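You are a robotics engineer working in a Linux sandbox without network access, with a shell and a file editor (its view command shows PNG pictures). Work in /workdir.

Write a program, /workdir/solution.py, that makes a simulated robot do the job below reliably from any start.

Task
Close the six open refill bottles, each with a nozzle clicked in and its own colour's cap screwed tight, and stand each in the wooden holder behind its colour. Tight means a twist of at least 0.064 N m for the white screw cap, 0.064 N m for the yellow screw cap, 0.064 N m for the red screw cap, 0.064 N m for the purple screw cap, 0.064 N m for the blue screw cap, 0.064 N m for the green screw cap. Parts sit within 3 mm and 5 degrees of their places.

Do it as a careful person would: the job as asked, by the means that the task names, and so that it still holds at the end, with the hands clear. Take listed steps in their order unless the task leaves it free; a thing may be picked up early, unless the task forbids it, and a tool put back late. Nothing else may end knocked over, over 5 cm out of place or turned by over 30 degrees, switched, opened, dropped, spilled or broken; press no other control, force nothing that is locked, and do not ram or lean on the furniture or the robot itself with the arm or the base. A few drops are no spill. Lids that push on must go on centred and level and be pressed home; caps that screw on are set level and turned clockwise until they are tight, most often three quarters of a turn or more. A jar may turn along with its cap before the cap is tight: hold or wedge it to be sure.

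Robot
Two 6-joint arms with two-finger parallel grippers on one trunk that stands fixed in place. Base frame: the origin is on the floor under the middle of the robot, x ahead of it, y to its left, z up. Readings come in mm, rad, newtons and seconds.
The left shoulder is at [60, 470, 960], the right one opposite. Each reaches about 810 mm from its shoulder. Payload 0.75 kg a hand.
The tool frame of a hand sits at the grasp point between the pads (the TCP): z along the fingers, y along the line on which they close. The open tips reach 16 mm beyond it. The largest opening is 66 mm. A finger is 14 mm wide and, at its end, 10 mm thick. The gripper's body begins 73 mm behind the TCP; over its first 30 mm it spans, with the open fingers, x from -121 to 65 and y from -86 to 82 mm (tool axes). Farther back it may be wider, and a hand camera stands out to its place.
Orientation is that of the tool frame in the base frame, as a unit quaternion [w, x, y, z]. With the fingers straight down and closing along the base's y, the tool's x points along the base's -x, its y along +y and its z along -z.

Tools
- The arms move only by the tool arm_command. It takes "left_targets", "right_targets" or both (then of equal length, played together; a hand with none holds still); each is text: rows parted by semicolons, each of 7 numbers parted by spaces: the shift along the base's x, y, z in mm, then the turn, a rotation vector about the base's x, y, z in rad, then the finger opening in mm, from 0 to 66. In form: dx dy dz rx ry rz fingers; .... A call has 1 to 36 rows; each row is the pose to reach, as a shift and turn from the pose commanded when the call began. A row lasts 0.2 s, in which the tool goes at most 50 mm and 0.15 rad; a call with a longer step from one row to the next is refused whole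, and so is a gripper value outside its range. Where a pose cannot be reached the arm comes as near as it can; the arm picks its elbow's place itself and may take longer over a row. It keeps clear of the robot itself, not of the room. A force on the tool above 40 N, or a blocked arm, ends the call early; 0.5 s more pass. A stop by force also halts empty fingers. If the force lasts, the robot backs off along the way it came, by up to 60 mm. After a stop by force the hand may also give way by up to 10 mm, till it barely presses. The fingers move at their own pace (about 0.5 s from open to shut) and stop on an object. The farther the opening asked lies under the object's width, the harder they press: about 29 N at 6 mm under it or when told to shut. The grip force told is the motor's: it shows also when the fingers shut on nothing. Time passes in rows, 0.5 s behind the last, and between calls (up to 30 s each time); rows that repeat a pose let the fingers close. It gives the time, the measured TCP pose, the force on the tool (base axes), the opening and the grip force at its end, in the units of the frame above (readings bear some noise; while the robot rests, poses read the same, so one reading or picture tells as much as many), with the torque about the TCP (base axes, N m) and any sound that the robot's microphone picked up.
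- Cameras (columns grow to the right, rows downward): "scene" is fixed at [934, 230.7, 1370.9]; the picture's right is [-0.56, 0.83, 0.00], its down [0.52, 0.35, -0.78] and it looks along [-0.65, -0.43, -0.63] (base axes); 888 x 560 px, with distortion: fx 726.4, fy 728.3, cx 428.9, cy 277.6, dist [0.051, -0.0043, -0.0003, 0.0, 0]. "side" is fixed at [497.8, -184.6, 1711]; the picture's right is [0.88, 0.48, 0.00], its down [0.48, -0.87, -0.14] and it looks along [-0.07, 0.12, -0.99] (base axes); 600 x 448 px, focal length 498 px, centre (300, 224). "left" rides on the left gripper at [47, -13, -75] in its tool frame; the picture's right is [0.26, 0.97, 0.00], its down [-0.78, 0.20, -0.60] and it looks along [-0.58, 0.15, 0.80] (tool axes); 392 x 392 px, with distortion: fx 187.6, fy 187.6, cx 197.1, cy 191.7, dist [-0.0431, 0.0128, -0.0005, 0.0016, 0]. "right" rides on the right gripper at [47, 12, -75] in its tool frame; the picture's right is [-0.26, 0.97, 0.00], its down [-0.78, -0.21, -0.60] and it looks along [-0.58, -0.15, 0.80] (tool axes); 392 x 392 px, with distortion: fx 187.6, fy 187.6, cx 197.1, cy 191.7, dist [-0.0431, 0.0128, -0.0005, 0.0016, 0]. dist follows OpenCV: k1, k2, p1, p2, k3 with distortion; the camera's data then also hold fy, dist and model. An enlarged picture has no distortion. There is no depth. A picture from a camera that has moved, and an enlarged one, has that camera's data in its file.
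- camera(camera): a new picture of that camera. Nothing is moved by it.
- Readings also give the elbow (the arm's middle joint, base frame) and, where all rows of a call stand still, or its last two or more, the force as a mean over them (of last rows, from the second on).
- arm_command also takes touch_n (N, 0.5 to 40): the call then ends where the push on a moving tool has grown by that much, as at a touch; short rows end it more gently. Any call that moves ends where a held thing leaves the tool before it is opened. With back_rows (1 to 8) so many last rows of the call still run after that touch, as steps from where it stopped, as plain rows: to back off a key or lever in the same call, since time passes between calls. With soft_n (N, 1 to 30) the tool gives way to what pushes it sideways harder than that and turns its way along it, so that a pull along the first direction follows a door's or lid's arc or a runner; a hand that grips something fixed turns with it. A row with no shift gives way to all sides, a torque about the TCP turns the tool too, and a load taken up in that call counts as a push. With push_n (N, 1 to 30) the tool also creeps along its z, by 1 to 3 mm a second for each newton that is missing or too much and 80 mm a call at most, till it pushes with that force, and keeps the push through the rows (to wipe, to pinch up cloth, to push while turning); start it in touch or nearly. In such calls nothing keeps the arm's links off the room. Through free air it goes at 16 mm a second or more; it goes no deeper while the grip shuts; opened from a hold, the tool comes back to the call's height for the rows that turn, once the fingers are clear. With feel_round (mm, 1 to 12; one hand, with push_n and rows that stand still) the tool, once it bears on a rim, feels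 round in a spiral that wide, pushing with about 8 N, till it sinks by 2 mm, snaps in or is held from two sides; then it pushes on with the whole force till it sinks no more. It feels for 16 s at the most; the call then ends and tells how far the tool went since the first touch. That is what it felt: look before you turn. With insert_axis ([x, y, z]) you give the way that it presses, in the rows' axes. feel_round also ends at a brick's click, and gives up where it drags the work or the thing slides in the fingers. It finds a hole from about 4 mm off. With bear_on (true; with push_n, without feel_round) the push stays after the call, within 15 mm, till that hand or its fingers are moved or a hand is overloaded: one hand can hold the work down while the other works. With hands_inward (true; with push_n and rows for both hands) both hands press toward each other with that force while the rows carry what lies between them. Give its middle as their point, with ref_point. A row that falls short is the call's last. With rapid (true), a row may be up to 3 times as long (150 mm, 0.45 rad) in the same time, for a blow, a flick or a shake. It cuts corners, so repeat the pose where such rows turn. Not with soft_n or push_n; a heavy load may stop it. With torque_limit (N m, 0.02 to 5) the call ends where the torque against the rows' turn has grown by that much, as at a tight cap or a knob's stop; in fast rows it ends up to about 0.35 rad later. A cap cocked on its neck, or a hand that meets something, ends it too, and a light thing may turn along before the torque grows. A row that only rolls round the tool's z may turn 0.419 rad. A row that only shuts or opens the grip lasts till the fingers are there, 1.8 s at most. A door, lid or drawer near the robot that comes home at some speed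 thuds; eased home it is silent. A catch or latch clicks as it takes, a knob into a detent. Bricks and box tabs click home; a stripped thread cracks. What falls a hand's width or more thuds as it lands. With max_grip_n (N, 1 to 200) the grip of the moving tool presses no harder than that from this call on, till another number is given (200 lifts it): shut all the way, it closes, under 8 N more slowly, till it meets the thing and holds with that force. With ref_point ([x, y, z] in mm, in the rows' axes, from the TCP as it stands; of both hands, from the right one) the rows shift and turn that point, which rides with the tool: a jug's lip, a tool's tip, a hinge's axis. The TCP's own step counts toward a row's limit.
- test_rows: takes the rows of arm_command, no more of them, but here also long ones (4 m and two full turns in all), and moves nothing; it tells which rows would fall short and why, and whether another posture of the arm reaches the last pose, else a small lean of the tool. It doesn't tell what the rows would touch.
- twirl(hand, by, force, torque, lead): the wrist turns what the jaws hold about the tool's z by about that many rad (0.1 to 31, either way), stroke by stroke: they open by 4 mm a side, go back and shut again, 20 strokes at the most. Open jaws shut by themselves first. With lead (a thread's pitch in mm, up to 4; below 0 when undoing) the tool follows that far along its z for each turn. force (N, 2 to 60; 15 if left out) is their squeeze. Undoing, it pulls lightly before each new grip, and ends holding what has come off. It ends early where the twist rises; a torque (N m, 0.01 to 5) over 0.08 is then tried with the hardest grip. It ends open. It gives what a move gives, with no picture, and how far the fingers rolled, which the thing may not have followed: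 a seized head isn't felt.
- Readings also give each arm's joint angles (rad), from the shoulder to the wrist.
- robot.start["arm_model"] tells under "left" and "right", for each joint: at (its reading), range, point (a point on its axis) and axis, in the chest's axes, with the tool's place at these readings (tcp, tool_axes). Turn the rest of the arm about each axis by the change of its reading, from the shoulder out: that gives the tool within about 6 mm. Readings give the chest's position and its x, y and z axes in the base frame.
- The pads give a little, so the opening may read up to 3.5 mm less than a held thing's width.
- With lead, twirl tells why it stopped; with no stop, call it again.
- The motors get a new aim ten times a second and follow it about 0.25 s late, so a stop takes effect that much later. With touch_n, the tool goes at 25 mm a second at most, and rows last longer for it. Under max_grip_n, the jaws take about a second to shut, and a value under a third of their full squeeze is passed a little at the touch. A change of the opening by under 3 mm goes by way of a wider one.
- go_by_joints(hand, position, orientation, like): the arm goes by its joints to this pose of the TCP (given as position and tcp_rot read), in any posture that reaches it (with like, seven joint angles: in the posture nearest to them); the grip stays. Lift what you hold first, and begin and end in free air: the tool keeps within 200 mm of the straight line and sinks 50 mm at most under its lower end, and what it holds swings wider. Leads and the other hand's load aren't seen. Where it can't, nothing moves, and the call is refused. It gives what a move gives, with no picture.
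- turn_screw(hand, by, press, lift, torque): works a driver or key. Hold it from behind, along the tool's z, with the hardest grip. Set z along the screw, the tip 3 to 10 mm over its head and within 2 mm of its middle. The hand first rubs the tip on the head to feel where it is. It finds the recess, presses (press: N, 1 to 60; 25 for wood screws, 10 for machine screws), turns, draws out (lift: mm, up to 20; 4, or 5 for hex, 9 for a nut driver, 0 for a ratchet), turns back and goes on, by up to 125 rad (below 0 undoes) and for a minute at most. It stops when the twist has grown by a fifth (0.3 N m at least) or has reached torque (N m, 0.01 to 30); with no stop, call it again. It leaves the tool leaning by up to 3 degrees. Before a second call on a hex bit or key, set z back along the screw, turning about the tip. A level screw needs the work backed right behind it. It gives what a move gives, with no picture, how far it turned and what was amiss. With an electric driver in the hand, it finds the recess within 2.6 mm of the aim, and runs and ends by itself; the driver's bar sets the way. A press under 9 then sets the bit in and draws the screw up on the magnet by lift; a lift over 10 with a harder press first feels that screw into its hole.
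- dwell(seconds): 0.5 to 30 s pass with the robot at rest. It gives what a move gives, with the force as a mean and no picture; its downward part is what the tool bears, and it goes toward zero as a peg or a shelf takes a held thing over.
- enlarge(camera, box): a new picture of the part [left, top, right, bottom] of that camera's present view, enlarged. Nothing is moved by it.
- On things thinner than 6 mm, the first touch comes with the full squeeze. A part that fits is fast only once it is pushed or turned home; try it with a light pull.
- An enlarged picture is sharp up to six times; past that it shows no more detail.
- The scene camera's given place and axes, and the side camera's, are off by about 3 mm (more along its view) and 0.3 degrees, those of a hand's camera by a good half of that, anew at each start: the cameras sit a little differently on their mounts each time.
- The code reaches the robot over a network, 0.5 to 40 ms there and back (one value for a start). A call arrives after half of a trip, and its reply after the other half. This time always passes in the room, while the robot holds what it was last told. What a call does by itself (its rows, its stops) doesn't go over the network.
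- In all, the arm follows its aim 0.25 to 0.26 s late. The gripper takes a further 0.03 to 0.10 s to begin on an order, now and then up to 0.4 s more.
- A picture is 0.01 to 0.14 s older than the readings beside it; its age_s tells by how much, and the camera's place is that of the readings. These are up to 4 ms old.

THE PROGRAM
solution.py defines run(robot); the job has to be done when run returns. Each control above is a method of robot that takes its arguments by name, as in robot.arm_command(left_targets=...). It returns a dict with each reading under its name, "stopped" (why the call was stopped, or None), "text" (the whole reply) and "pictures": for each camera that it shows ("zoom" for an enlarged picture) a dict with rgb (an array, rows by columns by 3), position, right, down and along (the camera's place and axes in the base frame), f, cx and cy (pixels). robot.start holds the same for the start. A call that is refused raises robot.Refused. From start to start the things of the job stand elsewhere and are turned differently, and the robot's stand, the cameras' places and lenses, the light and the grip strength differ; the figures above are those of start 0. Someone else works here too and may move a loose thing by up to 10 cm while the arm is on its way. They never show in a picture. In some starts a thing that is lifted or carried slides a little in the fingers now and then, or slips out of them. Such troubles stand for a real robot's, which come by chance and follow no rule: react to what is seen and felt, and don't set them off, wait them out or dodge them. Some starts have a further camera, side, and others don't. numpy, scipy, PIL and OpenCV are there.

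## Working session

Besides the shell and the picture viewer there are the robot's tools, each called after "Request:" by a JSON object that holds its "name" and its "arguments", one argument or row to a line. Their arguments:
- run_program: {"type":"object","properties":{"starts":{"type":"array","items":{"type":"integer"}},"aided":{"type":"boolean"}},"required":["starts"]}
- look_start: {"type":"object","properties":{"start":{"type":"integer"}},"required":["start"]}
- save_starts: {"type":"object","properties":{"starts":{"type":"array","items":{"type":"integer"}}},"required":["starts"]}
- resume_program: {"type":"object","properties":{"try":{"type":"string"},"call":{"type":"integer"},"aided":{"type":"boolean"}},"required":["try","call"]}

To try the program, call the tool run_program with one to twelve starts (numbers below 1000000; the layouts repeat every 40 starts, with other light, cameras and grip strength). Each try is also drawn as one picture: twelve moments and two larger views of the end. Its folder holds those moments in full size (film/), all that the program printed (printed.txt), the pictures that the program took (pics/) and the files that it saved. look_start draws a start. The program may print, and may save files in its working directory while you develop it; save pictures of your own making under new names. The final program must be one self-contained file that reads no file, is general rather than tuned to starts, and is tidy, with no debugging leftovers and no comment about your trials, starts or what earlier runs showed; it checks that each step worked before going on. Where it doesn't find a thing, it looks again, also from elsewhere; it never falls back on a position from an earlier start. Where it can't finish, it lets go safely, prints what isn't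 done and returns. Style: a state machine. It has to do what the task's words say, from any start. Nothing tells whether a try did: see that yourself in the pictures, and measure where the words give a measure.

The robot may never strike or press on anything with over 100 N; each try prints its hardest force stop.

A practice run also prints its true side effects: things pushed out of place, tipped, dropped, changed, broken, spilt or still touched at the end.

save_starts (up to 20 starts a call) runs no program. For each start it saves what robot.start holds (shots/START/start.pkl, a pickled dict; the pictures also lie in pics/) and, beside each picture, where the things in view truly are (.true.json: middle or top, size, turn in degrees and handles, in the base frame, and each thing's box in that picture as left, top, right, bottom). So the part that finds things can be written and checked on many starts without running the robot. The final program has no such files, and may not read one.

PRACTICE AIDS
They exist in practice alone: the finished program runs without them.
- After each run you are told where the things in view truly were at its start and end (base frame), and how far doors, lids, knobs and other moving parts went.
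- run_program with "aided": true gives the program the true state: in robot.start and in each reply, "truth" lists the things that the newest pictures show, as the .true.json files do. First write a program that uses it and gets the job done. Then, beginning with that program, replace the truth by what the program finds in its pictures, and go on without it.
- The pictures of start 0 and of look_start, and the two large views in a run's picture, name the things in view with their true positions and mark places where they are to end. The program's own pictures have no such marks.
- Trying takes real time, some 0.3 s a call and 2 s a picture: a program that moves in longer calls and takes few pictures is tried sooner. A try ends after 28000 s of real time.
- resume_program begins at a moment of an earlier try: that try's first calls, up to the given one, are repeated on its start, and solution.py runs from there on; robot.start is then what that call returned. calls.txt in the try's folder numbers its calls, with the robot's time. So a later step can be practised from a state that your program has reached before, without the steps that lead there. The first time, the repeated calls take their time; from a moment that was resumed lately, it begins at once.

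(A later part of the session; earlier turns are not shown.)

View /tmp/slip1.png

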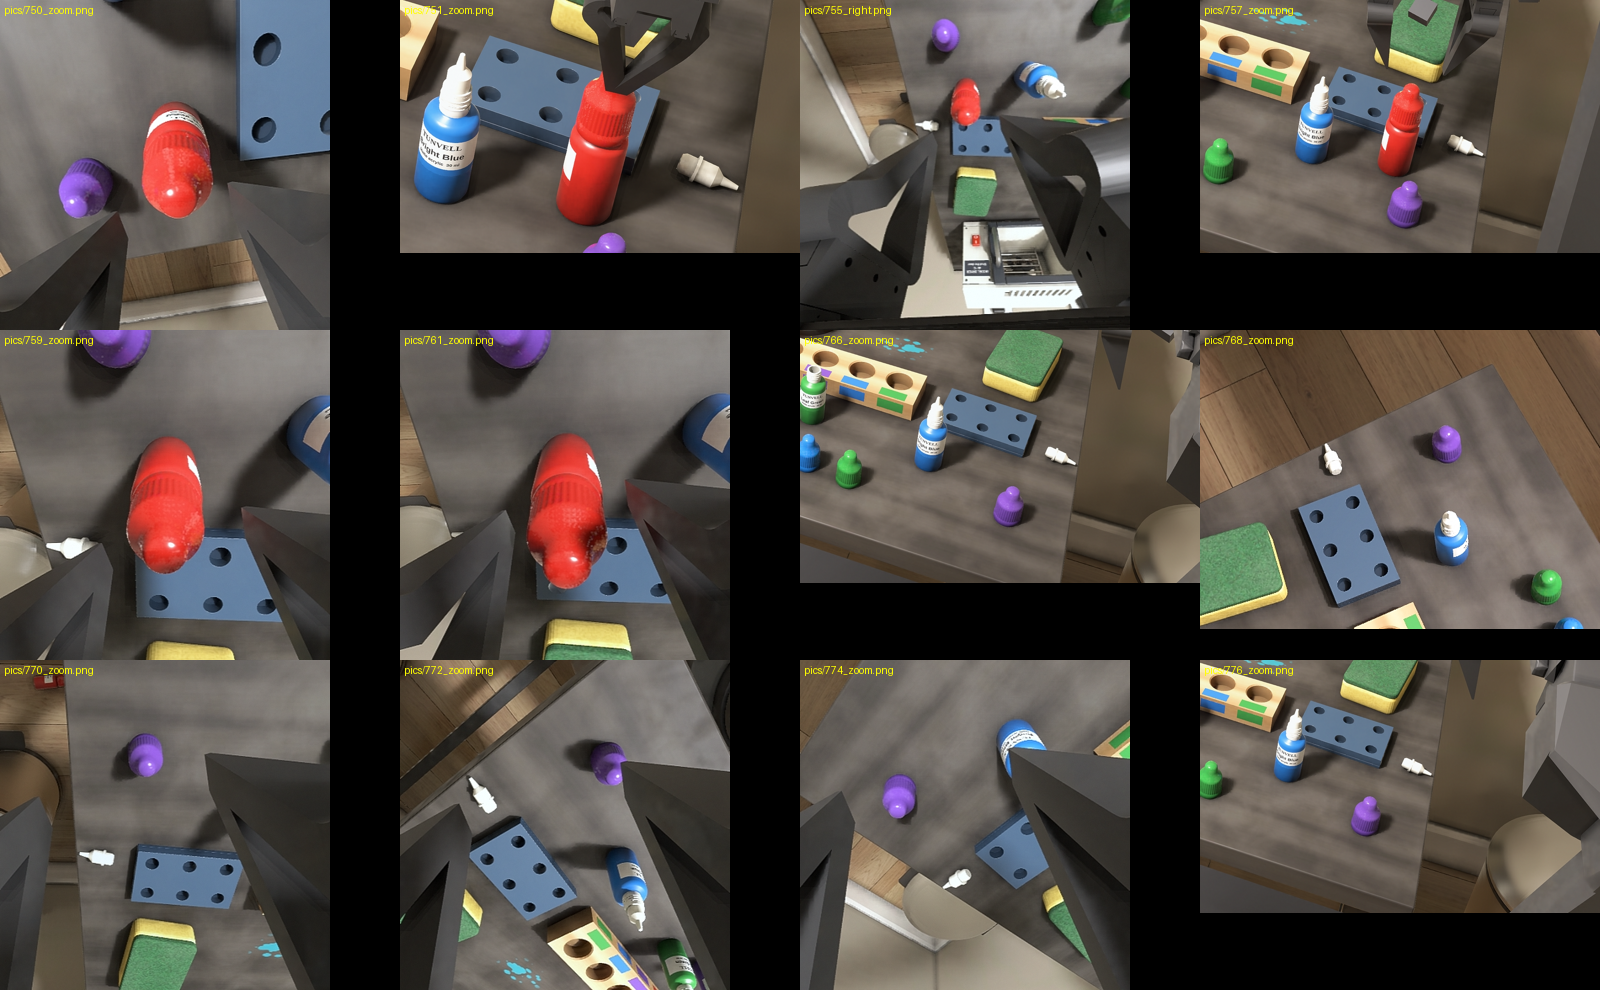

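View /tmp/slip2.png

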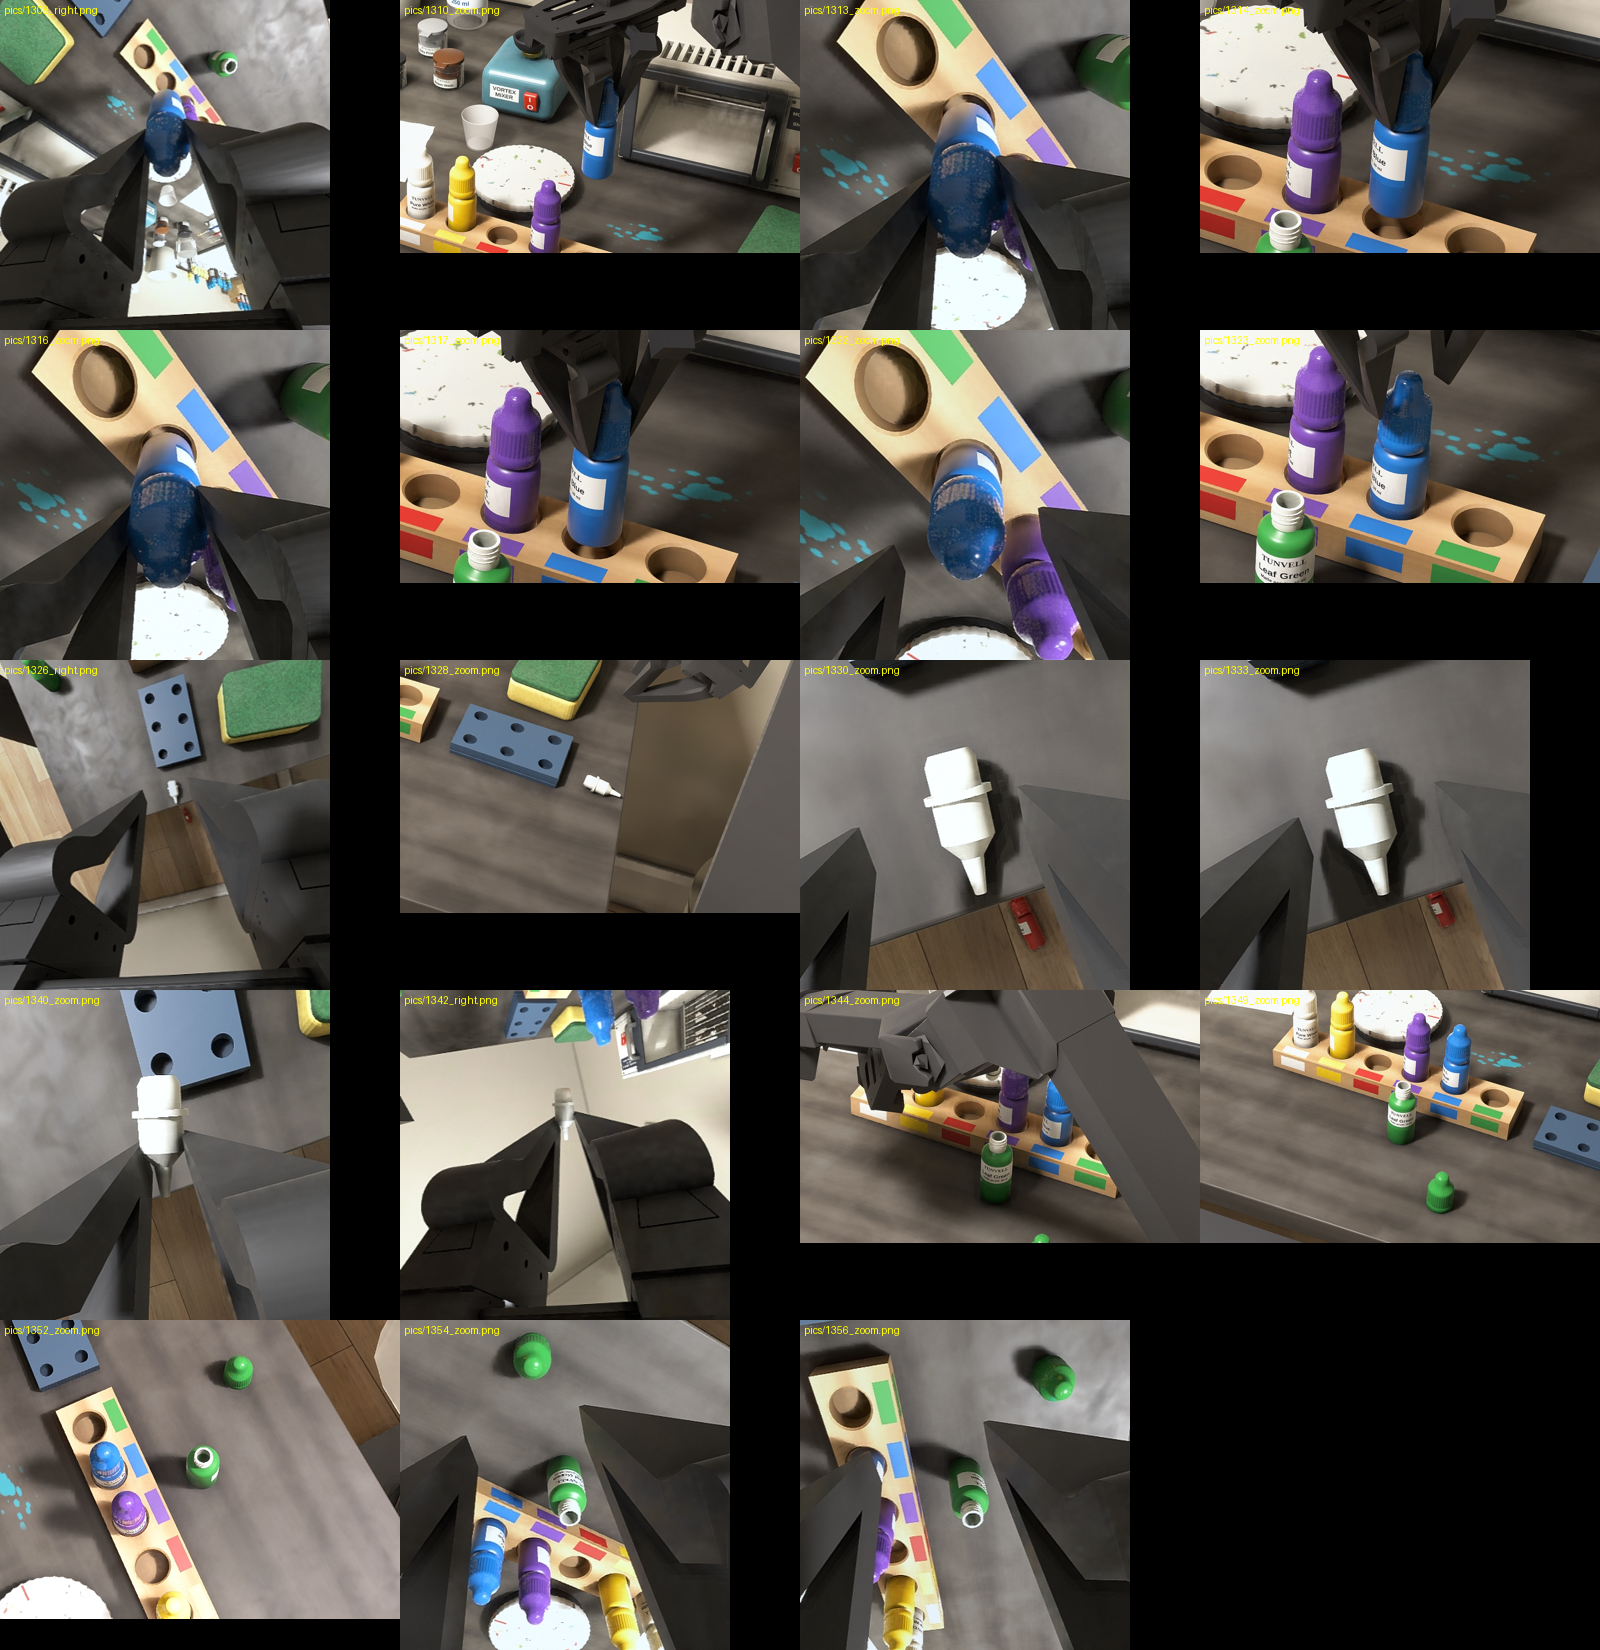

